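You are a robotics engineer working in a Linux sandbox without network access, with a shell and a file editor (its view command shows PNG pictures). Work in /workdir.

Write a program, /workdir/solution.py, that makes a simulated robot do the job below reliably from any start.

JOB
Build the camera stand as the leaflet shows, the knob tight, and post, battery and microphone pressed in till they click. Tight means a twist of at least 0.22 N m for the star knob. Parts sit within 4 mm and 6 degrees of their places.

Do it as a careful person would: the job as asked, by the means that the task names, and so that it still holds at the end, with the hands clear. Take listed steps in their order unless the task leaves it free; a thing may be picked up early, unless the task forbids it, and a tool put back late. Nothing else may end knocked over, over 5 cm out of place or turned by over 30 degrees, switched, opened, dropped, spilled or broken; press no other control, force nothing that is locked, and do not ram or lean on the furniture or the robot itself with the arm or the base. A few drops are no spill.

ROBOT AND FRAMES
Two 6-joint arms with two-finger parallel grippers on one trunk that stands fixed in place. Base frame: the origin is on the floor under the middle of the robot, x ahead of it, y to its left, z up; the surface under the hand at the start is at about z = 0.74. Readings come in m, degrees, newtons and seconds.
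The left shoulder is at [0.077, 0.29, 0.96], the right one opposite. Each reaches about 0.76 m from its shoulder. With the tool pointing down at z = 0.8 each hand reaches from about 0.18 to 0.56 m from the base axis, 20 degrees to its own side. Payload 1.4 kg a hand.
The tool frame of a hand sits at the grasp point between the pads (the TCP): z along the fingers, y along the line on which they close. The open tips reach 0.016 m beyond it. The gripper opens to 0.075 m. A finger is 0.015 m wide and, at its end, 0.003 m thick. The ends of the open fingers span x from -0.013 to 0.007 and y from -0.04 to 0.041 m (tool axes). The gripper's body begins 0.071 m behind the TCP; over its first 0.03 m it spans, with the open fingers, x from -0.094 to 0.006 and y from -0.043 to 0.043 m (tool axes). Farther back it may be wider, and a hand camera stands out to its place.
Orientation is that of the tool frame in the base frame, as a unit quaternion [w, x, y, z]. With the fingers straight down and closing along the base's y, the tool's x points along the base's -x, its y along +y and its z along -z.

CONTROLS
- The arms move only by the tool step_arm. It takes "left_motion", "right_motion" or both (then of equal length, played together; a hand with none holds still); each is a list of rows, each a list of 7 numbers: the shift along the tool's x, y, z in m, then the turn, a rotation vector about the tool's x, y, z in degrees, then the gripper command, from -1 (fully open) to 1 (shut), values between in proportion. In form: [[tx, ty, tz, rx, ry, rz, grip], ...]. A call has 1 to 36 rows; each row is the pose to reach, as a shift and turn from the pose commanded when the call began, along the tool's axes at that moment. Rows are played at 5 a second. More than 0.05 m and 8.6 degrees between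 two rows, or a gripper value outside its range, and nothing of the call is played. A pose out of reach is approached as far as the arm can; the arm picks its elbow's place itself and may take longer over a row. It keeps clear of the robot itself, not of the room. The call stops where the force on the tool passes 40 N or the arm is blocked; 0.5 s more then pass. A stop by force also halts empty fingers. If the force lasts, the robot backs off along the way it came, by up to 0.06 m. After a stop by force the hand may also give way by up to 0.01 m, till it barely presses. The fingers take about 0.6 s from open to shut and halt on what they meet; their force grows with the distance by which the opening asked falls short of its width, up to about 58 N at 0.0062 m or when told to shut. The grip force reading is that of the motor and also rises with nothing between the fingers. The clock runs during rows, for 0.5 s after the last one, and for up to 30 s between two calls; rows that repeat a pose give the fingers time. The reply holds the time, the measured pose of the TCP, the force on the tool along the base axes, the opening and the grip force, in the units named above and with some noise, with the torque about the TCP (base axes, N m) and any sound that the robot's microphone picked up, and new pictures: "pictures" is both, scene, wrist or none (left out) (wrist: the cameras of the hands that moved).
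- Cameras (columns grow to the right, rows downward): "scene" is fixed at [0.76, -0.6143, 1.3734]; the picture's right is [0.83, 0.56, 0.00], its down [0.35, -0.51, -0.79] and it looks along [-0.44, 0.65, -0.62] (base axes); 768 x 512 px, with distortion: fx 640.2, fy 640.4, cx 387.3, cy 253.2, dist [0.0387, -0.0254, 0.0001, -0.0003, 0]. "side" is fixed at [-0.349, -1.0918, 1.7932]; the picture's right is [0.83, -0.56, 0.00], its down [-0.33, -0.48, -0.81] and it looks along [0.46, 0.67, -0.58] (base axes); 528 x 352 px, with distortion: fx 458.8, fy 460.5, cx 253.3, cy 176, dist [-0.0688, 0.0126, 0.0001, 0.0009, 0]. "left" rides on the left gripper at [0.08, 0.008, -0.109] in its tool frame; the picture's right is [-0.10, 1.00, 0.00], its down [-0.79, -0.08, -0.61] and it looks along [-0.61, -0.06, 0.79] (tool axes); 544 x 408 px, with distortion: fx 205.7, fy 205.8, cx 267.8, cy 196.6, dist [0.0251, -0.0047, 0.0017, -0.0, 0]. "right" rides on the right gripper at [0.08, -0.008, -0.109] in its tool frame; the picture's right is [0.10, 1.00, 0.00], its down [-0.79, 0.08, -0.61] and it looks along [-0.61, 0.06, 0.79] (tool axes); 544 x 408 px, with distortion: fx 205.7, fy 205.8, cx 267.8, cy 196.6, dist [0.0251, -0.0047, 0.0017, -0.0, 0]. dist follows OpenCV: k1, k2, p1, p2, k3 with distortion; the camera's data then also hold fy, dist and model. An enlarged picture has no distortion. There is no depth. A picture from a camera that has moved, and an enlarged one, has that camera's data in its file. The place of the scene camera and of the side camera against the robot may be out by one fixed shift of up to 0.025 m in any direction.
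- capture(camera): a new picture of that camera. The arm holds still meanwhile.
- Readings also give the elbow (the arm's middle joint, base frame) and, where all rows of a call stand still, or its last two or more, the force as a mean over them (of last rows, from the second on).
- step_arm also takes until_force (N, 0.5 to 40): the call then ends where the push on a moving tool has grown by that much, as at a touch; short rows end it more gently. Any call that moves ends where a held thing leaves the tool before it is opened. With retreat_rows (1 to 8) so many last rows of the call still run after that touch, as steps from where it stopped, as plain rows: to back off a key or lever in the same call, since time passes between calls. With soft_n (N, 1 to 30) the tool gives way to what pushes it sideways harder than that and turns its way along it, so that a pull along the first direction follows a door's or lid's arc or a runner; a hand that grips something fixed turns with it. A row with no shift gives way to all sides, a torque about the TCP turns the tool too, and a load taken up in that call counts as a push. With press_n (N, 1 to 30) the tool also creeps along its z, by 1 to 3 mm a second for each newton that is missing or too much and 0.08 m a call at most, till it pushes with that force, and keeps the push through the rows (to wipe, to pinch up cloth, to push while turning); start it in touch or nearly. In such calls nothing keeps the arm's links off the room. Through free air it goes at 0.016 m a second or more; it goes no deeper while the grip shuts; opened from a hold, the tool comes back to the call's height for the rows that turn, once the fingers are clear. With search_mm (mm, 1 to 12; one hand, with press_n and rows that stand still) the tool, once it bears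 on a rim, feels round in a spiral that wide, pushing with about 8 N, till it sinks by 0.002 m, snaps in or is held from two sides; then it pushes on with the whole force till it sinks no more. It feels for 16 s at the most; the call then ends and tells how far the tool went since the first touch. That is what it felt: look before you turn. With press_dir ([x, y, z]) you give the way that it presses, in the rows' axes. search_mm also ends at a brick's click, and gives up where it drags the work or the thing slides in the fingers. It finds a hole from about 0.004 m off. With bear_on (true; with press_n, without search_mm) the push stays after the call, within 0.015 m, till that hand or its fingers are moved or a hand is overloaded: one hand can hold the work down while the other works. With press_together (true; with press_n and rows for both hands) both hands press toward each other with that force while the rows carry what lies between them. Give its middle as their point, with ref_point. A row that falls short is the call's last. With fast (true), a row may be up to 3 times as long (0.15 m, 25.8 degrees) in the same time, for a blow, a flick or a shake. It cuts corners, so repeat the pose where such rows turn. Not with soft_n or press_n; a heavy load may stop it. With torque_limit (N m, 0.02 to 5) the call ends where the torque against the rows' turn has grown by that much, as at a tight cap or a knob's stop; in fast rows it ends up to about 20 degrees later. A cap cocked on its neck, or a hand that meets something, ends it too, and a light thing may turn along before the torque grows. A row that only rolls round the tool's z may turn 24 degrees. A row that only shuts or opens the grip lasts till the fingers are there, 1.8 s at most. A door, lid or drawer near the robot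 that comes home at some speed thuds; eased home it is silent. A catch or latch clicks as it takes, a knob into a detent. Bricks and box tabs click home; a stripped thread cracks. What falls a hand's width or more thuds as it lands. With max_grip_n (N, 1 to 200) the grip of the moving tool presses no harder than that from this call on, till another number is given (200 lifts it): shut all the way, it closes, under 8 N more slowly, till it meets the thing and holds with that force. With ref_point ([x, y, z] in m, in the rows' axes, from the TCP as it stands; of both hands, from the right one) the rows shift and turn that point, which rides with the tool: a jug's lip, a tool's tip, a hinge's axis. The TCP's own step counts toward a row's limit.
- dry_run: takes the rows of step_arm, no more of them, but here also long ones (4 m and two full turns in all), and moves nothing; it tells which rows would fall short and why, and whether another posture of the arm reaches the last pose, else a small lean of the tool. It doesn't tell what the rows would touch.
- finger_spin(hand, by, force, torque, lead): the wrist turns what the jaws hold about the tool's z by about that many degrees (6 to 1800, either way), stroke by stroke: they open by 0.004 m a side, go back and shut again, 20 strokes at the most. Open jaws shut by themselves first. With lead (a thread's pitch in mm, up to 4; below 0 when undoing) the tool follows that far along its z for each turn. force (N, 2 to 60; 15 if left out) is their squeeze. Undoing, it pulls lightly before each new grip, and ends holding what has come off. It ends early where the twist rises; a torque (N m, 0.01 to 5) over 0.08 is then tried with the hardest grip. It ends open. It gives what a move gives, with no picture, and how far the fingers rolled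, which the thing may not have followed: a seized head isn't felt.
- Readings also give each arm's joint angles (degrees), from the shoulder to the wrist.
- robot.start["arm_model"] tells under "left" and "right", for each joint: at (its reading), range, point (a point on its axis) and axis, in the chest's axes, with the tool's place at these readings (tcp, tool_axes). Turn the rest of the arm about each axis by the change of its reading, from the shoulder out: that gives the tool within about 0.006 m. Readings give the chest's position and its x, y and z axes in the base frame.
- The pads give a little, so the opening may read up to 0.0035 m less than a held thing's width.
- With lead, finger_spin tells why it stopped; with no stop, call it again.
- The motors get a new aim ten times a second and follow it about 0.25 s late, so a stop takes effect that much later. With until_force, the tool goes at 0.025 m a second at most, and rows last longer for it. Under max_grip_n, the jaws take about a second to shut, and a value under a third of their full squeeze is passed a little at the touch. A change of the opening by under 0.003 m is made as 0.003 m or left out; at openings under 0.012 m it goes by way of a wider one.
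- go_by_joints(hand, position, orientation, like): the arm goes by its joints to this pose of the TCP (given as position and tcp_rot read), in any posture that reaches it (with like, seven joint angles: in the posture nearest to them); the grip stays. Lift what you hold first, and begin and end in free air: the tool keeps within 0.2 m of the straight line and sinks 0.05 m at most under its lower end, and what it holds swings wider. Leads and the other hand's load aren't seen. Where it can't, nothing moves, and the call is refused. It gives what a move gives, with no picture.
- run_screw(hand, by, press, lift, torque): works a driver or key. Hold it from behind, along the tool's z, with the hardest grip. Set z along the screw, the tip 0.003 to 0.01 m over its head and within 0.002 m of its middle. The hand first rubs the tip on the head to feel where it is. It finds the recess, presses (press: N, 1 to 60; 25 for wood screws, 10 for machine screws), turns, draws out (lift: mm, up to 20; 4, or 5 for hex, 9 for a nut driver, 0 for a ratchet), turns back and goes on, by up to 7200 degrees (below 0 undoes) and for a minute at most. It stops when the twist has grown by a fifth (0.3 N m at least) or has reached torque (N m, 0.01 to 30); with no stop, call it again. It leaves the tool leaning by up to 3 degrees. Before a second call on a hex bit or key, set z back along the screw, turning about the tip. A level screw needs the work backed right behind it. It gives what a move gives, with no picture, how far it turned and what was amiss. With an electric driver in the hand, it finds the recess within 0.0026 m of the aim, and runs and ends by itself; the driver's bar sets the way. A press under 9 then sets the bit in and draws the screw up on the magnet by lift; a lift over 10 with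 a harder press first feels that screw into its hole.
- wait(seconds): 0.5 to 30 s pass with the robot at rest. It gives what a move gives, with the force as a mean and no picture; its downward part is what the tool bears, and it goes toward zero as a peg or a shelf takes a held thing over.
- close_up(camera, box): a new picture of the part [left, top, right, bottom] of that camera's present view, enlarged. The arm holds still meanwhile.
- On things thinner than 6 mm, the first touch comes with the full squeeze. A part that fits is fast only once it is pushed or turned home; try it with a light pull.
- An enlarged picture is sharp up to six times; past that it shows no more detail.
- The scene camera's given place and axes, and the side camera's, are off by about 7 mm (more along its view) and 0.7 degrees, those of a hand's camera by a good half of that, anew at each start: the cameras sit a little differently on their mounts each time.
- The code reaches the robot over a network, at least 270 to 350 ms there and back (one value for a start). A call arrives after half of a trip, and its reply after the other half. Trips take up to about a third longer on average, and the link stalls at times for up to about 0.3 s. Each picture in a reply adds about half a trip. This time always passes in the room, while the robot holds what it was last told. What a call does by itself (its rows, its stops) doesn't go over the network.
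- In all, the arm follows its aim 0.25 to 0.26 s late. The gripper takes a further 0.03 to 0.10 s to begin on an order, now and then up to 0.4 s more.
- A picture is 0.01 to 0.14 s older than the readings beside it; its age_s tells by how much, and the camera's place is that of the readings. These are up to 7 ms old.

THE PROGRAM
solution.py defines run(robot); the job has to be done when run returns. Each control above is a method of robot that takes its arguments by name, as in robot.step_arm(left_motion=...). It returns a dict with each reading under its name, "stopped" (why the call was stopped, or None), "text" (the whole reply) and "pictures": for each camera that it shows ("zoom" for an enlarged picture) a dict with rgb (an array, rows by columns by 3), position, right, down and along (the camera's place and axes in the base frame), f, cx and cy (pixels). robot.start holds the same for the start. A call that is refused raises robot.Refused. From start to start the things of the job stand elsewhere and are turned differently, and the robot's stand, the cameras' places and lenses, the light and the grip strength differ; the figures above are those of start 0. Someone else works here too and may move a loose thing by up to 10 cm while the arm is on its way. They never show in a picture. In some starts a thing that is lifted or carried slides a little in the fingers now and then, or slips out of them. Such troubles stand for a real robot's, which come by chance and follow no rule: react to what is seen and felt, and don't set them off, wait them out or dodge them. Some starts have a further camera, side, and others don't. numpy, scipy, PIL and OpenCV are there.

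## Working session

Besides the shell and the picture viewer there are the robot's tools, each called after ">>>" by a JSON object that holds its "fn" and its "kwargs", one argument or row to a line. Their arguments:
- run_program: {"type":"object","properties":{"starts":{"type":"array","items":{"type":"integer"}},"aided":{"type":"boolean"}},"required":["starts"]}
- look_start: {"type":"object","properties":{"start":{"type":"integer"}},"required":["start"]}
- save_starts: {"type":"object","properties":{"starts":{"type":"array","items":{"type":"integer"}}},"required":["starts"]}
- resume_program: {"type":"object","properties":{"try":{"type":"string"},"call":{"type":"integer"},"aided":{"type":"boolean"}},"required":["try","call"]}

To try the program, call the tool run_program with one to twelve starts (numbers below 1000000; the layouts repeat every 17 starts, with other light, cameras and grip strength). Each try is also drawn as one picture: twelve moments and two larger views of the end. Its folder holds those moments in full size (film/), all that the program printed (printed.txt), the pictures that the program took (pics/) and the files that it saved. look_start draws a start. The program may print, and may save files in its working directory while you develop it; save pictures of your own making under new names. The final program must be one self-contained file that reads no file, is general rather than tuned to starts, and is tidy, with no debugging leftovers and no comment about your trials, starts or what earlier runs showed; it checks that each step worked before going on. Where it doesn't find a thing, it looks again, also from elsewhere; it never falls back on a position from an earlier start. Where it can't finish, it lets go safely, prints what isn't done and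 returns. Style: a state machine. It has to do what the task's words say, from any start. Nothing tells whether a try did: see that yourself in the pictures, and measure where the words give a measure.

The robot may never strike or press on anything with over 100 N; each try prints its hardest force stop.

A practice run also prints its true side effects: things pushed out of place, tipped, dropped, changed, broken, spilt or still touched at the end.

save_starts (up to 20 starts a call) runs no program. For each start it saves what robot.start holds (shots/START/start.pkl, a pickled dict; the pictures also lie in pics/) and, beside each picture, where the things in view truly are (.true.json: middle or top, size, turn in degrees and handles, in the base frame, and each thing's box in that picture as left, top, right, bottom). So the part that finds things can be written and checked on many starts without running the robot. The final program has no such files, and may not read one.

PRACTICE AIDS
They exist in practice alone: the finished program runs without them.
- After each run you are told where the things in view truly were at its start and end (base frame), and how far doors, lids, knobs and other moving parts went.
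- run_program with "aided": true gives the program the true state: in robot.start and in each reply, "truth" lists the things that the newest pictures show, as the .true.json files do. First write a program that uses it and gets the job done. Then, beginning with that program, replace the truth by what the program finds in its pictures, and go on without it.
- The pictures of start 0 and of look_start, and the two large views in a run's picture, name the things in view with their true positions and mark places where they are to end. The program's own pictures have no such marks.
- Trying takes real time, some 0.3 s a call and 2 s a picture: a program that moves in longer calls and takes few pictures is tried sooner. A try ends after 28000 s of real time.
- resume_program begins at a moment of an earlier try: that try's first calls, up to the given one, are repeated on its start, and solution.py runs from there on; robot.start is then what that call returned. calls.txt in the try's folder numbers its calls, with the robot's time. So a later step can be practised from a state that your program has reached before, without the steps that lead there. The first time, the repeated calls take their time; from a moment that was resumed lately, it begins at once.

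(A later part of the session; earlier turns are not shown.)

```bash
cd /workdir; cat dev/src/g_plan.py
```

```text
# ---------------------------------------------------------------- planning

PERCHES = {side: [joints_for(side, downward((x, -y * s, z), heading * DEG * s, tilt * DEG))
                  for x, y, z, heading, tilt in ((0.29, 0.25, 1.03, 15, 30), (0.27, 0.22, 1.15, 15, 42),
                                                 (0.27, 0.32, 1.04, 12, 28), (0.28, 0.33, 1.18, 0, 48))]
           for side, s in SIDE.items()}
SPARE_OPENING, BACK_OFF, LIFT, HOVER = 15 * MM, 40 * MM, 14 * MM, 9 * MM
REGRASP_COST, LAST_RESORT, TIGHT = 3.0, 20.0, 0.36
KNOB_GRIP, KNOB_OPENING = np.array([0, 0, 20 * MM]), 52 * MM
DETOURS = ((0.09, 0.02, 0), (0, 0, 0.08), (0.14, 0.07, 0), (0.22, 0.14, 0), (0.03, 0.08, 0), (0.28, 0.2, 0))
GRIP_DEPTHS = ((3 * MM, 0.0), (8 * MM, 0.15), (11.5 * MM, 0.45), (14.5 * MM, 1.0))


def other(side):
    return "left" if side == "right" else "right"


def finger_points(opening):
    """Balls that fill both fingers, in the tool's frame."""
    one = FINGER_BALLS + [0, opening / 2, 0, 0]
    return np.vstack([one, one * [1, -1, 1, 1]])


def placed_balls(T, balls):
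    return np.c_[apply(T, balls[:, :3]), balls[:, 3]]


def link_balls(joints):
    """Balls along the forearm and the wrist."""
    forearm = joints[2] + np.linspace(0, 1, 8)[:, None] * (joints[3] - joints[2])
    link = unit(joints[4] - joints[3])
    outward = unit(np.cross(link, np.cross(joints[2] - joints[1], joints[3] - joints[2])))
    return np.c_[np.vstack([forearm, (joints[3] + joints[4]) / 2, joints[4] + 0.05 * outward]), np.full(10, 0.036)]


def arm_balls(belief, side, q):
    """Balls that roughly fill an arm with open fingers."""
    T, joints, _ = chain(side, q + belief.joint_error(side, q))
    mounting = belief.mounting(side)
    hand = placed_balls(mounting @ T, np.vstack([HAND_BALLS, finger_points(FULL_OPENING)[::9]]))
    return np.vstack([hand, link_balls(apply(mounting, joints))])


def gap_between(a, b):
    return (np.linalg.norm(a[:, None, :3] - b[:, :3], axis=2) - a[:, 3:] - b[:, 3]).min()


def beyond(fence, points):
    """How far each point lies outside a convex outline on the table."""
    return (points[:, :2] @ fence[:, :2].T + fence[:, 2]).max(1)


def shortened(path, toward):
    """A path's postures after the first, with the corners cut as far as the straight ways have room."""
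    path = [a + (b - a) * share for a, b in zip(path, path[1:]) for share in (0, 1 / 3, 2 / 3)] + path[-1:]
    short, at = [], 0
    while at < len(path) - 1:
        at = next(j for j in range(len(path) - 1, at, -1) if j == at + 1 or toward(path[at], path[j]) is path[j])
        short.append(path[at])
    return short


def route_length(side, a, b):
    A, B = tool_pose(side, a), tool_pose(side, b)
    return norm(A[:3, 3] - B[:3, 3]) + 0.12 * norm(b - a)


class Ground:
    """The part of the table that is known to be free of other things: where the kit lay, and what was seen bare."""

    def __init__(self):
        self.corners, self.bare = np.zeros((0, 2)), np.zeros(Overhead.GRID.shape[:2], np.uint8)
        self.note_parts([])

    def cells(self, points):
        cells = np.round((points[:, :2] - Overhead.GRID[0, 0, :2]) / Overhead.CELL).astype(np.int32)
        return np.clip(cells, 0, np.array(self.bare.shape[::-1], np.int32) - 1)

    def note_parts(self, footprints):
        for points in footprints:
            outline = cv2.convexHull(self.cells(points))
            cv2.fillConvexPoly(self.bare, outline, 1)
            cv2.polylines(self.bare, [outline], True, 1, 9)
        self.corners = np.vstack([self.corners] + [points[:, :2] for points in footprints])
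        self.near_edge, far = self.corners[:, 0].min(initial=0.4), self.corners[:, 0].max(initial=0.45)
        before_robot = [(x, y) for x in (0.0, min(0.5, far - 0.14)) for y in (-0.38, 0.38)]
        self.fence = ConvexHull(np.vstack([self.corners, before_robot])).equations
        self.left_limit = max(0.42, self.corners[:, 1].max(initial=0) + 0.08)

    def carries(self, points):
        u, v = self.cells(points).T
        return (points[:, 0].min() > self.near_edge and beyond(self.fence, points).max() < 0
                and self.bare[v, u].mean() > 0.95)


class Room:
    """What one arm, with whatever it holds, has to keep clear of.

    Beyond the ground that the kit was laid out on, the arm stays above a slope, for other things stand there.
    """

    def __init__(self, belief, ground, side, seated=(), mate=None):
        self.side, self.mounting = side, belief.mounting(side)
        self.error = belief.joint_error(side, belief.joints[side])
        self.poses = {name: belief.where(name) for name in PARTS if name in belief and belief.root(name) != side}
        for name in seated:
            self.poses[name] = self.seat(name)
        self.things = {name: (PARTS[name].shape, inv(T), apply(T, PARTS[name].shape.middle))
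                       for name, T in self.poses.items()}
        self.mate = arm_balls(belief, other(side), belief.joints[other(side)] if mate is None else mate)
        self.fence, self.wall = ground.fence, ground.left_limit

    def seat(self, name):
        return self.poses[PARTS[name].host] @ PARTS[name].seat

    def joints(self, T):
        return joints_for(self.side, inv(self.mounting) @ T) - self.error

    def tool(self, q):
        return self.mounting @ tool_pose(self.side, q + self.error)

    def strain(self, T):
        """How awkward these tool poses are; infinite out of reach."""
        q = self.joints(T)
        room, tilt = joint_room(q), np.arccos(np.clip(-T[..., 2, 2], -1, 1))
        cost = (0.35 * (tilt / (30 * DEG)) ** 2 + (np.maximum(14 * DEG - room, 0) / (12 * DEG)) ** 2
                + 0.15 * (q[..., 5] / (90 * DEG)) ** 2 + (np.maximum(q[..., 0] - 50 * DEG, 0) / (11 * DEG)) ** 2)
        return np.where(room > 2 * DEG, cost, np.inf)

    def gap_to_things(self, balls, skip=()):
        gap = 0.05
        for name, (shape, back, middle) in self.things.items():
            near = np.linalg.norm(balls[:, :3] - middle, axis=1) - balls[:, 3] < shape.radius + gap
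            if name not in skip and near.any():
                gap = min(gap, (shape.distance(apply(back, balls[near, :3])) - balls[near, 3]).min())
        return gap

    def gaps(self, q, opening, load=None, skip=()):
        """The free space round the arm and its load (points in the tool's frame): to things, and to the table."""
        T, joints, _ = chain(self.side, q + self.error)
        T, joints = self.mounting @ T, apply(self.mounting, joints)
        hand = np.vstack([finger_points(opening), HAND_BALLS + [0, 0, 0, 3 * MM]]
                         + ([] if load is None else [np.c_[load, np.zeros(len(load))]]))
        hand = placed_balls(T, hand)
        balls = np.vstack([hand, link_balls(joints)])
        _, y, z, radius = balls.T
        slope = (0.04 + 0.45 * (z - TABLE) - radius - beyond(self.fence, balls)).min()
        trunk = np.minimum(np.maximum(hand[:, 0] - 0.16, hand[:, 2] - 0.92),
                           np.hypot(hand[:, 0] - 0.05, hand[:, 1]) - 0.06) - hand[:, 3]
        mate = gap_between(np.vstack([balls[radius > 8 * MM], balls[::7]]), self.mate)
        self.why = dict(slope=slope - .02, wall=self.wall - (y + radius).max(), trunk=trunk.min(), mate=mate - .035, table=(z - radius).min() - TABLE, **{n: self.gap_to_things(balls, [m for m in self.things if m != n]) for n in self.things if n not in skip}) if TRACE.get('why') else None  #dev
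        bounds = min(slope - 0.02, self.wall - (y + radius).max(), trunk.min(), mate - 0.035)
        return min(self.gap_to_things(balls, skip), bounds + 0.03 if bounds > 0 else bounds), (z - radius).min() - TABLE

    def close_quarters(self, name, tool, width, opening, rise, least=0.0):
        """The drawback of taking or leaving a part with this tool pose; infinite if something is in the way."""
        worst = 0.0
        for T, apart in ((tool, opening), (tool, width), (shift(z=rise) @ tool, width),
                         (tool @ shift(z=-BACK_OFF / 2), opening), (tool @ shift(z=-BACK_OFF), opening),
                         (shift(z=rise / 2) @ tool, width))[:5 + (rise > 2 * LIFT)]:
            q = self.joints(T)
            self.why = dict(reach=-1)  #dev
            if joint_room(q) < 1.5 * DEG:
                return np.inf
            things, table = self.gaps(q, apart, None, [name])
            if things < least + MM or table < least:
                return np.inf
            worst = max(worst, 0.8 * (1 - things / (7 * MM)), 0.3 * (1 - table / (3 * MM)))
        return worst

    def way_out(self, T, opening):
        """The tool pose backed off along the fingers till the hand is in the clear, as far as it reaches."""
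        best = T
        for back in np.arange(0.02, 0.141, 0.01):
            q = self.joints(T @ shift(z=-back))
            things, table = self.gaps(q, opening) if joint_room(q) > 1.5 * DEG else (0, 0)
            if things < MM:
                break
            best = T @ shift(z=-back)
            if back > BACK_OFF and things > 0.025 and table > 0.045:
                break
        return best

    def route(self, start, goal, opening, load=None, ease=1.0, effort=60):
        """Postures that lead from one to another, or None; ease scales the room to spare.

        Trees of paths grow from both ends till they meet, and the path is then cut short.
        """
        side = self.side
        ends = [(self.tool(q), *self.gaps(q, opening, load)) for q in (start, goal)]

        def roomy(q):
            T, (things, table) = self.tool(q), self.gaps(q, opening, load)
            away = [norm(T[:3, 3] - E[:3, 3]) + 0.03 * angle_of(inv(E) @ T) for E, _, _ in ends]
            return (things >= min([0.025 * ease] + [gap - 1.5 * MM + 0.15 * ease * max(d - 0.03, 0)
                                                    for (_, gap, _), d in zip(ends, away)])
                    and table >= min([0.09 * ease] + [gap - 1.5 * MM + 0.35 * ease * d
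                                                      for (_, _, gap), d in zip(ends, away)]))

        def toward(a, b):
            """The last posture with room on the straight way from a to b."""
            count, last = int(route_length(side, a, b) / 0.016) + 1, a
            for k in range(1, count + 1):
                if not roomy(a + (b - a) * k / count):
                    return last
                last = a + (b - a) * k / count
            return b

        def nearest(tree, q):
            return min(tree, key=lambda path: norm((path[-1] - q) * [3, 3, 2.5, 1.2, 1, 0.6]))

        def extend(tree, path, target):
            q = toward(path[-1], target)
            if q is not path[-1]:
                tree.append(path + [q])
                return tree[-1]

        self.last_route = ends, 0  #dev
        if toward(start, goal) is goal:
            return [goal]
        trees, dice = [[[start]], [[goal]]], np.random.default_rng(effort)
        promise = [[min(gap, 0.04)] for _, gap, _ in ends]
        for k in range(effort):
            near, far = trees[k % 2], trees[1 - k % 2]
            at = 0 if k < 2 * len(DETOURS) else int(np.argmax(promise[k % 2]))
            promise[k % 2][at] -= MM
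            grown = extend(near, near[at], self.detour(self.tool(near[at][-1]), k // 2, dice))
            met = grown and extend(far, nearest(far, grown[-1]), grown[-1])
            if met and met[-1] is grown[-1]:
                self.last_route = ends, k  #dev
                return shortened(grown + met[-2::-1] if k % 2 == 0 else met + grown[-2::-1], toward)
            for tree, merits in zip(trees, promise):
                merits += [min(self.gaps(path[-1], opening, load)[0], 0.04) for path in tree[len(merits):]]
        return None

    def detour(self, T, k, dice):
        """The k-th posture to try as a waypoint from a tool pose: above and behind it first, then at random."""
        inward = unit((shoulder(self.side) - T[:3, 3]) * [1, 1, 0])
        for attempt in range(30):
            if k < len(DETOURS):
                up, near, back = np.array(DETOURS[k]) * 0.85 ** attempt
                S = shift(*(up * Z + near * inward)) @ T @ shift(z=-back)
            else:
                size = dice.choice([0.06, 0.15])
                S = shift(*dice.normal(size / 2 * Z, size)) @ T @ pose(rot(dice.normal(0, 3 * size, 3)))
            q = self.joints(S)
            if joint_room(q) > 2 * DEG:
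                return q
        return PERCHES[self.side][0]

    def viewpoints(self, target, opening, turned=0.0):
        """Postures from which the hand's camera sees a point well, the best first."""
        heading = np.arctan2(*(target - shoulder(self.side))[1::-1])
        sight, poses, costs = np.array([-0.3, 0, 0.954]), [], []
        for turn, tilt, distance in product(np.radians([-70, -35, 0, 35, 70]), np.radians([-12, 3, 18, 33, 48]),
                                            (0.24, 0.31, 0.39, 0.47)):
            T = downward(target, heading + turn, tilt)
            poses.append(T @ shift(*-(SIDE_MOUNTS[self.side][:3, 3] + distance * sight)))
            costs.append(7 * distance + 0.8 * tilt + 1.2 * abs(turn - turned))
        poses = np.array(poses)
        costs = np.array(costs) + self.strain(poses)
        for k in np.argsort(costs)[:np.isfinite(costs).sum()]:
            q = self.joints(poses[k])
            things, table = self.gaps(q, opening)
            if things > 0.03 and table > 0.1:
                yield q


class Grasps:
    """All the ways to hold a part: tool poses in its frame, with the width between the pads and a drawback."""

    PAD = np.array([(x, 0, z) for x in range(-6, 7, 3) for z in range(0, 16, 3)]) * MM

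    def __init__(self, part):
        self.part, found = part, []
        for (place, line, width, cost), sign, (depth, drawback) in product(part.grips, (-1, 1), GRIP_DEPTHS):
            y = sign * line
            for pitch in np.arange(48) * 7.5 * DEG:
                z = rot(y * pitch) @ -Z
                x = np.cross(y, z)
                G = pose(np.array([x, y, z]).T, place - depth * z + (12 * MM - depth) / 3 * x)
                if (any((rest @ S @ G)[2, 2] < -0.2 for rest in part.rests for S in part.likenesses[:8])
                        and self.fits(G, width)):
                    total = cost + drawback + self.snugness(G, width)
                    found += [np.r_[(S @ G).ravel(), width, total] for S in part.likenesses]
        found = np.array(found)
        found = found[np.unique(np.round(found[:, :16], 4) + 0.0, axis=0, return_index=True)[1]]
        self.poses, self.widths, self.costs = found[:, :16].reshape(-1, 4, 4), found[:, 16], found[:, 17]
        self.steepest = 0.6 if len(part.turns) > 12 else 0.2

    def gap(self, G, balls):
        return (self.part.shape.distance(apply(G, balls[:, :3])) - balls[:, 3]).min()

    def fits(self, G, width):
        """Whether the hand has room round the part itself."""
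        return self.gap(G, np.vstack([finger_points(width + 2 * MM), HAND_BALLS + [0, 0, 0, 2 * MM]])) > -MM
< truncated lines 299-346 >
...:3]
    return turned


def opening_for(width, tool, skew=0.0):
    """How wide to come at a part; less so where one finger is nearer to the table than the other."""
    spare = SPARE_OPENING if abs(tool[2, 1]) < 0.2 else SPARE_OPENING / 2
    return min(width / np.cos(skew) + spare + 0.02 * abs(np.tan(skew)), FULL_OPENING)


class Planner:
    """Chooses hands and grasps, with stops on the table where one grasp cannot serve from pick to seat."""

    def __init__(self, belief):
        self.belief = belief
        self.ground, self.grasps, self.banned = Ground(), {}, []

    def room(self, side, seated=(), alone=False):
        """The room for an arm; alone, the other arm is taken to be as far out of the way as it goes."""
        return Room(self.belief, self.ground, side, seated, PERCHES[other(side)][-1] if alone else None)

    def lift_for(self, name):
        """How far a part has to rise to come free of what it stands in."""
        parent = self.belief.parent[name]
        return LIFT + (0 if parent is None or parent in SIDE else 26 * MM if parent == "block" else PARTS[name].clear)

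    def spots(self, name, rest, rooms):
        """Poses on free, known table for a part in this resting pose, each with a drawback for close neighbours."""
        part = PARTS[name]
        skin = apply(rest, part.skin[::len(part.skin) // 40 + 1])
        places = [np.array([x, y, TABLE]) for x in np.arange(0.25, 0.6, 0.03) for y in np.arange(-0.33, 0.34, 0.035)]
        places = [p for p in places if self.ground.carries(p + 0.025 * np.array([X, -X, Y, -Y]))]
        tries = [pose(rz(yaw), place) for place in places for yaw in np.arange(0, part.period(rest) - 0.01, 15 * DEG)]
        found = []
        for k in np.random.default_rng(0).permutation(len(tries)):
            points = apply(tries[k], skin)
            if self.ground.carries(points):
                gap = min(room.gap_to_things(np.c_[points, np.zeros(len(points))], [name]) for room in rooms)
                if gap > 0.012:
                    found.append((tries[k] @ rest, max(0.0, 1 - gap / 0.04)))
            if len(found) == 260:
                break
        return found

    def plan(self, name, held=None, seated=(), early=False):
        """The next carry of a part that lies somewhere or is held (as by that plan); None if there is no way.

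        With `seated`, it plans as if those parts were mounted. With `early` as well, the part is first
        taken to a spot now, from where it can be mounted then.
        """
        if name not in self.grasps:
            self.grasps[name] = Grasps(PARTS[name])
        plan = self.cheapest(name, held, seated, early)
        if plan is None and held is None and early == bool(seated) and self.improvise(name):
            plan = self.cheapest(name, held, seated, early)
        return plan

    def cheapest(self, name, held, seated, early):
        search, rests = Search(self, name, held, seated, early), list(PARTS[name].rests)
        for _ in range(6):
            best = search.best()
            while rests and (best is None or best[0] > (LAST_RESORT if search.spots else REGRASP_COST + 2)):
                search.add_spots(rests.pop(0))
                best = search.best()
            if best is None or (seated and not early) or self.passable(name, best[1]):
                break
            trace("no route for", name, best[1].side, round(float(best[0]), 2))  #dev
            search.discourage(best[1])
            best = None
        trace("plan", name, len(seated), early, best and (best[1].side, round(float(best[0]), 2), round(float(best[1].width), 4), (best[1].grasp[:3, 3] * 1e3).round().tolist(), "skew", round(best[1].skew / DEG), "tilt", round(np.degrees(np.arccos(-(search.here @ best[1].grasp)[2, 2]))), None if best[1].spot is None else best[1].spot[:2, 3].round(2).tolist()))  #dev

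    def skews(self, name):
        """The turns by which a part may be taken askew; it has to be small and to lie free."""
        part = PARTS[name]
        if part.shape.radius > 0.06 or self.belief.parent[name] is not None:
            return np.zeros(1)
        return np.radians([0, -10, 10, -20, 20] + [-35, 35] * (len(part.turns) > 12))

    def improvise(self, name):
        """Adds grasps, drawn at random near the usual ones, that reach a hemmed-in part; True if there are any."""
        grasps, here, added = self.grasps[name], self.belief.where(name), 0
        dice, usual = np.random.default_rng(len(grasps.poses)), np.flatnonzero(grasps.suit(here))
        rooms = [self.room(side, (), True) for side in SIDE]
        for k in dice.choice(usual, 12000 * bool(len(usual))):
            room, skew, width = rooms[dice.integers(2)], dice.choice(self.skews(name)), grasps.widths[k]
            x, z, pitch = dice.uniform([-9 * MM, -9 * MM, -4 * DEG], [9 * MM, 0, 4 * DEG])
            G = grasps.poses[k] @ pose(ry(pitch), (x, 0, z))
            tool, opening = askew(here @ G, skew), opening_for(width, here @ G, skew)
            if added < 25 and np.isfinite(room.strain(tool)):
                loss = 1 - grasps.purchase(G, width) / max(grasps.purchase(grasps.poses[k], width), 0.2)
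                if (loss < 0.4 and np.isfinite(room.close_quarters(name, tool, width, opening, self.lift_for(name)))
                        and grasps.fits(G, width)):
                    grasps.add(G, width, grasps.costs[k] + 0.5 + 2 * max(loss, 0))
                    added += 1
        trace("improvised", name, added)  #dev
        return added > 0

    def stations(self, name, plan, room):
        """The tool's poses on a carry: before the pick, after the lift, above the goal, and at the goal."""
        here = self.belief.where(name)
        pick = plan.pick(here)
        goal = (room.seat(name) @ plan.likeness if plan.spot is None else plan.spot) @ plan.grasp
        above = shift(z=PARTS[name].clear + HOVER if plan.spot is None else LIFT) @ goal
        if self.belief.parent[name] in SIDE:
            return pick, pick, above, goal
        return room.way_out(pick, plan.opening(here)), shift(z=self.lift_for(name)) @ pick, above, goal

    def stroke(self):
        """The hand and the tool poses, in the knob's upright frame, of the longest clockwise stroke round the knob."""
        centre, best = self.belief.where("knob")[:3, 3], (0, None, None)
        for side, tilt in product(SIDE, np.radians([0, 12, 22, 32, 42])):
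            room, run = self.room(side, (), True), []
            ahead = np.arctan2(*(centre - shoulder(side))[1::-1])
            for heading in ahead + np.radians(np.arange(110, -111, -10)):
                grasp = downward(KNOB_GRIP, heading, tilt) @ shift(2 * MM, 0, -5 * MM)
                q = room.joints(shift(*centre) @ grasp)
                fine = joint_room(q) > 7 * DEG and room.gaps(q, KNOB_OPENING, None, ["knob"])[0] > 6 * MM
                run = run + [grasp] if fine else []
                if min(len(run), 17) - 8 * tilt > best[0]:
                    best = (min(len(run), 17) - 8 * tilt, side, run)
        return best[1:]

    def passable(self, name, plan):
        """Whether there are ways to the part and with it to its goal."""
        room = self.room(plan.side, (), True)
        before, lifted, above, _ = room.joints(np.array(self.stations(name, plan, room)))
        if self.belief.parent[name] not in SIDE:
            opening = plan.opening(self.belief.where(name))
            if room.route(PERCHES[plan.side][0], before, opening, None, TIGHT, 120) is None:
                trace("  no way there", why_ends(room, opening))  #dev
                return False
            del room.things[name]
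        load = apply(inv(plan.grasp), PARTS[name].skin)
        way = room.route(lifted, above, plan.width, load, TIGHT, 120)
        trace("  carry", way is not None, why_ends(room, plan.width, load))  #dev
        return way is not None


class Search:
    """The cheapest chain of carries. Costs start from reach alone; close quarters are checked on the best chain."""

    def __init__(self, planner, name, held, seated, early):
        belief, part, grasps = planner.belief, PARTS[name], planner.grasps[name]
        self.planner, self.name, self.early, self.here = planner, name, early, belief.where(name)
        self.later = {side: planner.room(side, seated, True) for side in SIDE}
        self.now = {side: planner.room(side, (), True) for side in SIDE} if early else self.later
        self.holder = belief.parent[name] if belief.parent[name] in SIDE else None
        pickable = grasps.suit(self.here) & (self.holder is None)
        useful = np.flatnonzero(np.any([pickable] + [grasps.suit(shift(z=TABLE) @ rest) for rest in part.rests], 0))
        self.sides, self.useful = np.repeat(list(SIDE), len(useful)), np.tile(useful, 2)
        self.poses, self.widths, self.costs = (a[self.useful] for a in (grasps.poses, grasps.widths, grasps.costs))
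        pickable = pickable[self.useful]
        if self.holder:
            self.poses = np.concatenate([self.poses, [belief.between(name, self.holder)[0]]])
            self.sides, self.widths, self.costs, pickable = map(
                np.append, (self.sides, self.widths, self.costs, pickable), (held.side, held.width, held.cost, False))
        self.skews = planner.skews(name)
        self.goals = self.later["left"].seat(name) @ np.array(part.goals)
        self.picking = np.full((len(self.poses), len(self.skews)), np.inf)
        self.seating = np.full((len(self.poses), len(self.goals)), np.inf)
        for side, room in self.later.items():
            mine = (self.sides == side) & pickable
            tools = self.here @ self.poses[mine]
            costs = self.costs[mine] + 4 * np.maximum(np.abs(tools[:, 2, 1]) - 0.1, 0)
            for tool in (T for banned, hand, T in planner.banned if (banned, hand) == (name, side)):
                costs = costs + 2.5 * (np.abs(tools - tool).max((1, 2)) < 0.2)
            for j, skew in enumerate(self.skews):
                self.picking[mine, j] = 0.6 * room.strain(askew(tools, skew)) + costs + 4 * abs(skew)
            mine = self.sides == side
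            tools = self.goals @ self.poses[mine, None]
            self.seating[mine] = (0.8 * (room.strain(tools) + room.strain(shift(z=part.clear + HOVER) @ tools))
                                  + LAST_RESORT * (self.costs[mine, None] >= 3))
        self.spots, self.resting, self.checked = [], np.zeros((len(self.poses), 0), np.float32), set()
        if self.holder:
            self.picking[-1, 0] = 0.0
            self.checked.add(("pick", len(self.poses) - 1, 0))

    def add_spots(self, rest):
        spots = self.planner.spots(self.name, rest, {self.now["left"], self.later["left"]})
        suits = self.planner.grasps[self.name].suit(shift(z=TABLE) @ rest)[self.useful]
        suits &= np.abs((rest @ self.poses)[:len(suits), 2, 1]) < 0.55
        if self.holder:
            suits = np.append(suits, (rest @ self.poses[-1])[2, 2] < -0.2)
        resting = np.full((len(self.poses), len(spots)), np.inf, np.float32)
        for side, room in self.later.items():
            mine = (self.sides == side) & suits
            sloping = 4 * np.maximum(np.abs((rest @ self.poses[mine])[:, 2, 1]) - 0.1, 0)
            for j, (T, drawback) in enumerate(spots):
                resting[mine, j] = 0.6 * room.strain(T @ self.poses[mine]) + drawback / 2 + sloping
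        self.spots += [T for T, _ in spots]
        self.resting = np.hstack([self.resting, resting])

    def discourage(self, plan):
        """Makes the grasps like that of a plan dearer, or (for a part in the hand) its goal."""
        if not self.holder:
            alike = np.abs(self.poses - plan.grasp)[:, :3, :3].max((1, 2)) < 0.3
            self.picking[alike & (self.sides == plan.side)] += 1.5
        elif plan.spot is None:
            self.seating[-1, np.argmin(self.seating[-1])] += 4
        else:
            self.resting[-1, [norm(T[:3, 3] - plan.spot[:3, 3]) < 0.06 for T in self.spots]] += 4

    def check(self, table, key, rooms, tool, rise, skew=0.0):
        """Adds the cost of close quarters to an entry, once; True if that changed little."""
        if key in self.checked:
            return True
        self.checked.add(key)
        side, width = self.sides[key[1]], self.widths[key[1]]
        opening, tool = opening_for(width, tool, skew), askew(tool, skew)
        least = -MM if self.holder and key[1] == len(self.poses) - 1 else 0.0
        added = max(room[side].close_quarters(self.name, tool, width, opening, rise, least) for room in rooms)
        table[key[1:]] += added
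        return added < 0.05

    def best(self):
        """The cost of the cheapest chain and its first carry."""
        part, lift = PARTS[self.name], self.planner.lift_for(self.name)
        live = np.flatnonzero(np.isfinite(self.resting).any(1))
        for _ in range(1500):
            picking, direct = self.picking.min(1), self.seating.min(1)
            onward, stopping, from_spot = direct, [np.full(len(direct), np.inf)], []
            while len(live) and len(from_spot) < 3 and not (from_spot and (picking + onward).min() < LAST_RESORT):
                totals = self.resting[live] + (self.costs + onward)[live, None].astype(np.float32)
                from_spot.append((totals.min(0), live[totals.argmin(0)]))
                stopping.append(stopping[0].copy())
                stopping[-1][live] = (self.resting[live] + from_spot[-1][0]).min(1) + REGRASP_COST
                onward = np.minimum(direct, stopping[-1])
            costs = picking + (stopping[-1] if self.early else onward)
            k = first = int(np.argmin(costs))
            if not np.isfinite(costs[k]):
                return None
            s = int(np.argmin(self.picking[k]))
            sound = self.check(self.picking, ("pick", k, s), [self.now], self.here @ self.poses[k], lift, self.skews[s])
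            stops, level = [], len(from_spot)
            while stopping[level][k] < direct[k] or (self.early and not stops):
                level -= 1
                j = int(np.argmin(self.resting[k] + from_spot[level][0]))
                stops.append(self.spots[j])
                for k in (k, from_spot[level][1][j]):
                    sound &= self.check(self.resting, ("rest", k, j), [self.now, self.later][:1 + self.early],
                                        self.spots[j] @ self.poses[k], LIFT)
            g = int(np.argmin(self.seating[k]))
            sound &= self.check(self.seating, ("seat", k, g), [self.later],
                                self.goals[g] @ self.poses[k], part.clear + HOVER)
            if sound:
                return costs[first], Plan(str(self.sides[first]), self.poses[first], self.widths[first],
                                          self.costs[first], self.skews[s],
                                          *((None, stops[0]) if stops else (part.goals[g], None)))
        return None
```

```bash
cd /workdir; cat dev/src/i_arms.py
```

```text
# ---------------------------------------------------- travelling and searching

class Arms:
    """Takes the arms from place to place, round the things that the belief knows of."""

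    def __init__(self, hands, planner):
        self.hands, self.planner, self.belief = hands, planner, hands.belief

    def held(self, side):
        return next((name for name in PARTS if name in self.belief and self.belief.parent[name] == side), None)

    def travel(self, side, goal, make_room=True):
        """Goes to a posture by a roomy way if there is one, else slowly by a tight one."""
        name, start = self.held(side), self.belief.joints[side]
        load = name and apply(self.belief.value[name], PARTS[name].skin)
        for ease, effort, pace in ((1.0, 60, 0.6 if name else 0.9), (TIGHT, 120, 0.3), (TIGHT, 500, 0.3)):
            room = self.planner.room(side)
            path = room.route(start, goal, self.hands.openings[side], load, ease, effort)
            trace("route", side, ease, effort, path and len(path), why_ends(room, self.hands.openings[side], load) if path is None else "")  #dev
            if path:
                return self.hands.move(side, path, pace)
            if effort == 120 and make_room:
                self.perch(other(side), -1)
        raise Mishap("no free way")

    def perch(self, side, which=0):
        if norm(PERCHES[side][which] - self.belief.joints[side]) > 4 * DEG:
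            self.travel(side, PERCHES[side][which], False)

    def park(self):
        """Perches the empty hands, first the one that is farther out."""
        for side in sorted(SIDE, key=lambda s: -route_length(s, PERCHES[s][0], self.belief.joints[s])):
            if not self.held(side):
                with suppress(Mishap, self.hands.robot.Refused):
                    self.perch(side)

    def make_way(self, side, tools, watched):
        """Perches the other arm clear of these tool poses, and of the scene camera's view of some points."""
        belief, mate = self.belief, other(side)
        postures = [q for q in self.planner.room(side).joints(np.array(tools)) if joint_room(q) > 0]
        postures += [(a + b) / 2 for a, b in zip(postures, postures[1:])] + [belief.joints[side]]
        working = np.vstack([arm_balls(belief, side, q)[::2] for q in postures])
        eye = belief.where("scene")[:3, 3]
        rays = [np.c_[p + np.linspace(0.05, 0.8, 25)[:, None] * (eye - p), np.full(25, 0.02)] for p in watched]

        def drawback(k):
            balls = arm_balls(belief, mate, PERCHES[mate][k])
            return (0.1 * k + 0.15 * (norm(PERCHES[mate][k] - belief.joints[mate]) > 4 * DEG)
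                    + 60 * max(0, 0.07 - gap_between(balls, working))
                    + sum(gap_between(balls, ray) < 0 for ray in rays))

        which = min(range(len(PERCHES[mate])), key=drawback)
        if norm(PERCHES[mate][which] - belief.joints[mate]) > 4 * DEG:
            self.travel(mate, PERCHES[mate][which])

    def back_off(self, side):
        """Draws an empty hand back along its fingers."""
        here = self.belief.where(side)
        self.hands.line(side, self.planner.room(side).way_out(here, self.hands.openings[side]), 0.4)


class Finder:
    """Seeks parts whose place is not known, with all cameras and from more and more places."""

    LOOKOUTS = [np.array([x, y, TABLE]) for x, y in ((0.45, 0), (0.3, 0.2), (0.3, -0.2), (0.55, 0.22), (0.55, -0.22))]

    def __init__(self, sight, arms):
        self.sight, self.arms, self.belief, self.planner = sight, arms, sight.belief, arms.planner

    def views(self):
        return {camera: self.sight.overview(camera) for camera in self.sight.frames}

    def gather(self, views, names, fallen=False, near=None, strict=False):
        """Seeks these parts in the pictures."""
        sight = self.sight
        for name, camera in product(names, ("scene", "left", "right", "side")):
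            if camera not in views or name in self.belief:
                continue
            if name == "post" and (("block" in self.belief and self.find_post(camera)) or not fallen):
                continue
            if sight.seek(views[camera], name, fallen, near, strict):
                self.planner.ground.note_parts([sight.corners(name)])
                for view in views.values() if name in ("plate", "block") else ():
                    sight.follow(view, name)

    def find_post(self, camera):
        """Seeks the post in its block, whose two ends look much alike."""
        belief, sight = self.belief, self.sight
        for _ in range(2):
            belief.put("post", "block", POST_IN_BLOCK, spread(1.5, 1.5, 1, 1.5, 1.5, 4))
            if sight.look(camera, ["post"], widen=0)["post"]:
                return True
            belief.forget("post")
            belief.relabel("block", pose(rz(np.pi)))
        return False

    def note_ground(self, views):
        for view in views.values():
            flat = Overhead(view, self.belief.where(view.frame), self.sight.blockers(view.frame))
            self.planner.ground.bare |= flat.layer(0, TABLE_TINT)[0, flat.RIM:-flat.RIM, flat.RIM:-flat.RIM] > 0.6

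    def survey(self, pictures):
        """Finds the kit, first from where the hands begin and then from their perches."""
        views = {camera: self.sight.develop(camera, picture, True) for camera, picture in pictures.items()}
        for side in SIDE:
            self.sight.calibrate(views[side])
        self.gather(views, list(PARTS), strict=True)
        self.note_ground(views)
        for side in SIDE:
            self.arms.hands.move(side, PERCHES[side][:1], 0.8)
        views = self.views()
        for side in SIDE:
            self.sight.calibrate(views[side])
        self.gather(views, list(PARTS))
        self.note_ground(views)

    def review(self):
        """Seeks the loose parts that no longer lie where they did."""
        view = self.sight.overview("scene")
        for name in self.sight.known():
            if (self.belief.parent[name] is None and self.sight.misses(view, name)
                    and self.sight.confirm(name, self.sight.frames) is False):
                trace("gone", name)  #dev
                self.belief.forget(name)
                self.search(name)

    def lookouts(self, targets):
        """Takes a free hand to where it sees each target in turn, and gives its picture."""
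        for turned, target in product((0.0, 0.9, -0.9), targets):
            for side in sorted(SIDE, key=lambda s: norm(shoulder(s) - target)):
                room = self.planner.room(side)
                q = next(room.viewpoints(target, self.arms.hands.openings[side], turned), None)
                if q is not None and not self.arms.held(side):
                    self.arms.travel(side, q)
                    yield {side: self.sight.overview(side)}
                    break

    def search(self, name, fallen=False):
        """Seeks a part round its last known place, and then everywhere."""
        belief, wanted = self.belief, ["block"] * (name == "post") + [name]
        last = None
        if name in belief.value:
            last = np.r_[apply(belief.where(name), PARTS[name].shape.centre)[:2], TABLE]
        if name == "post" and "block" in belief and self.sight.confirm("block", self.sight.frames) is False:
            belief.forget("block")

        def found_in(views):
            for any_pose, near in [(fallen, last)] * (last is not None) + [(False, None), (True, None)]:
                if name not in belief:
                    self.gather(views, wanted, any_pose, near)
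            return name in belief

        if last is not None and found_in({"scene": self.sight.overview("scene")}):
            return True
        self.arms.park()
        return found_in(self.views()) or any(
            found_in(views) for views in self.lookouts([last] * (last is not None) + self.LOOKOUTS))
```

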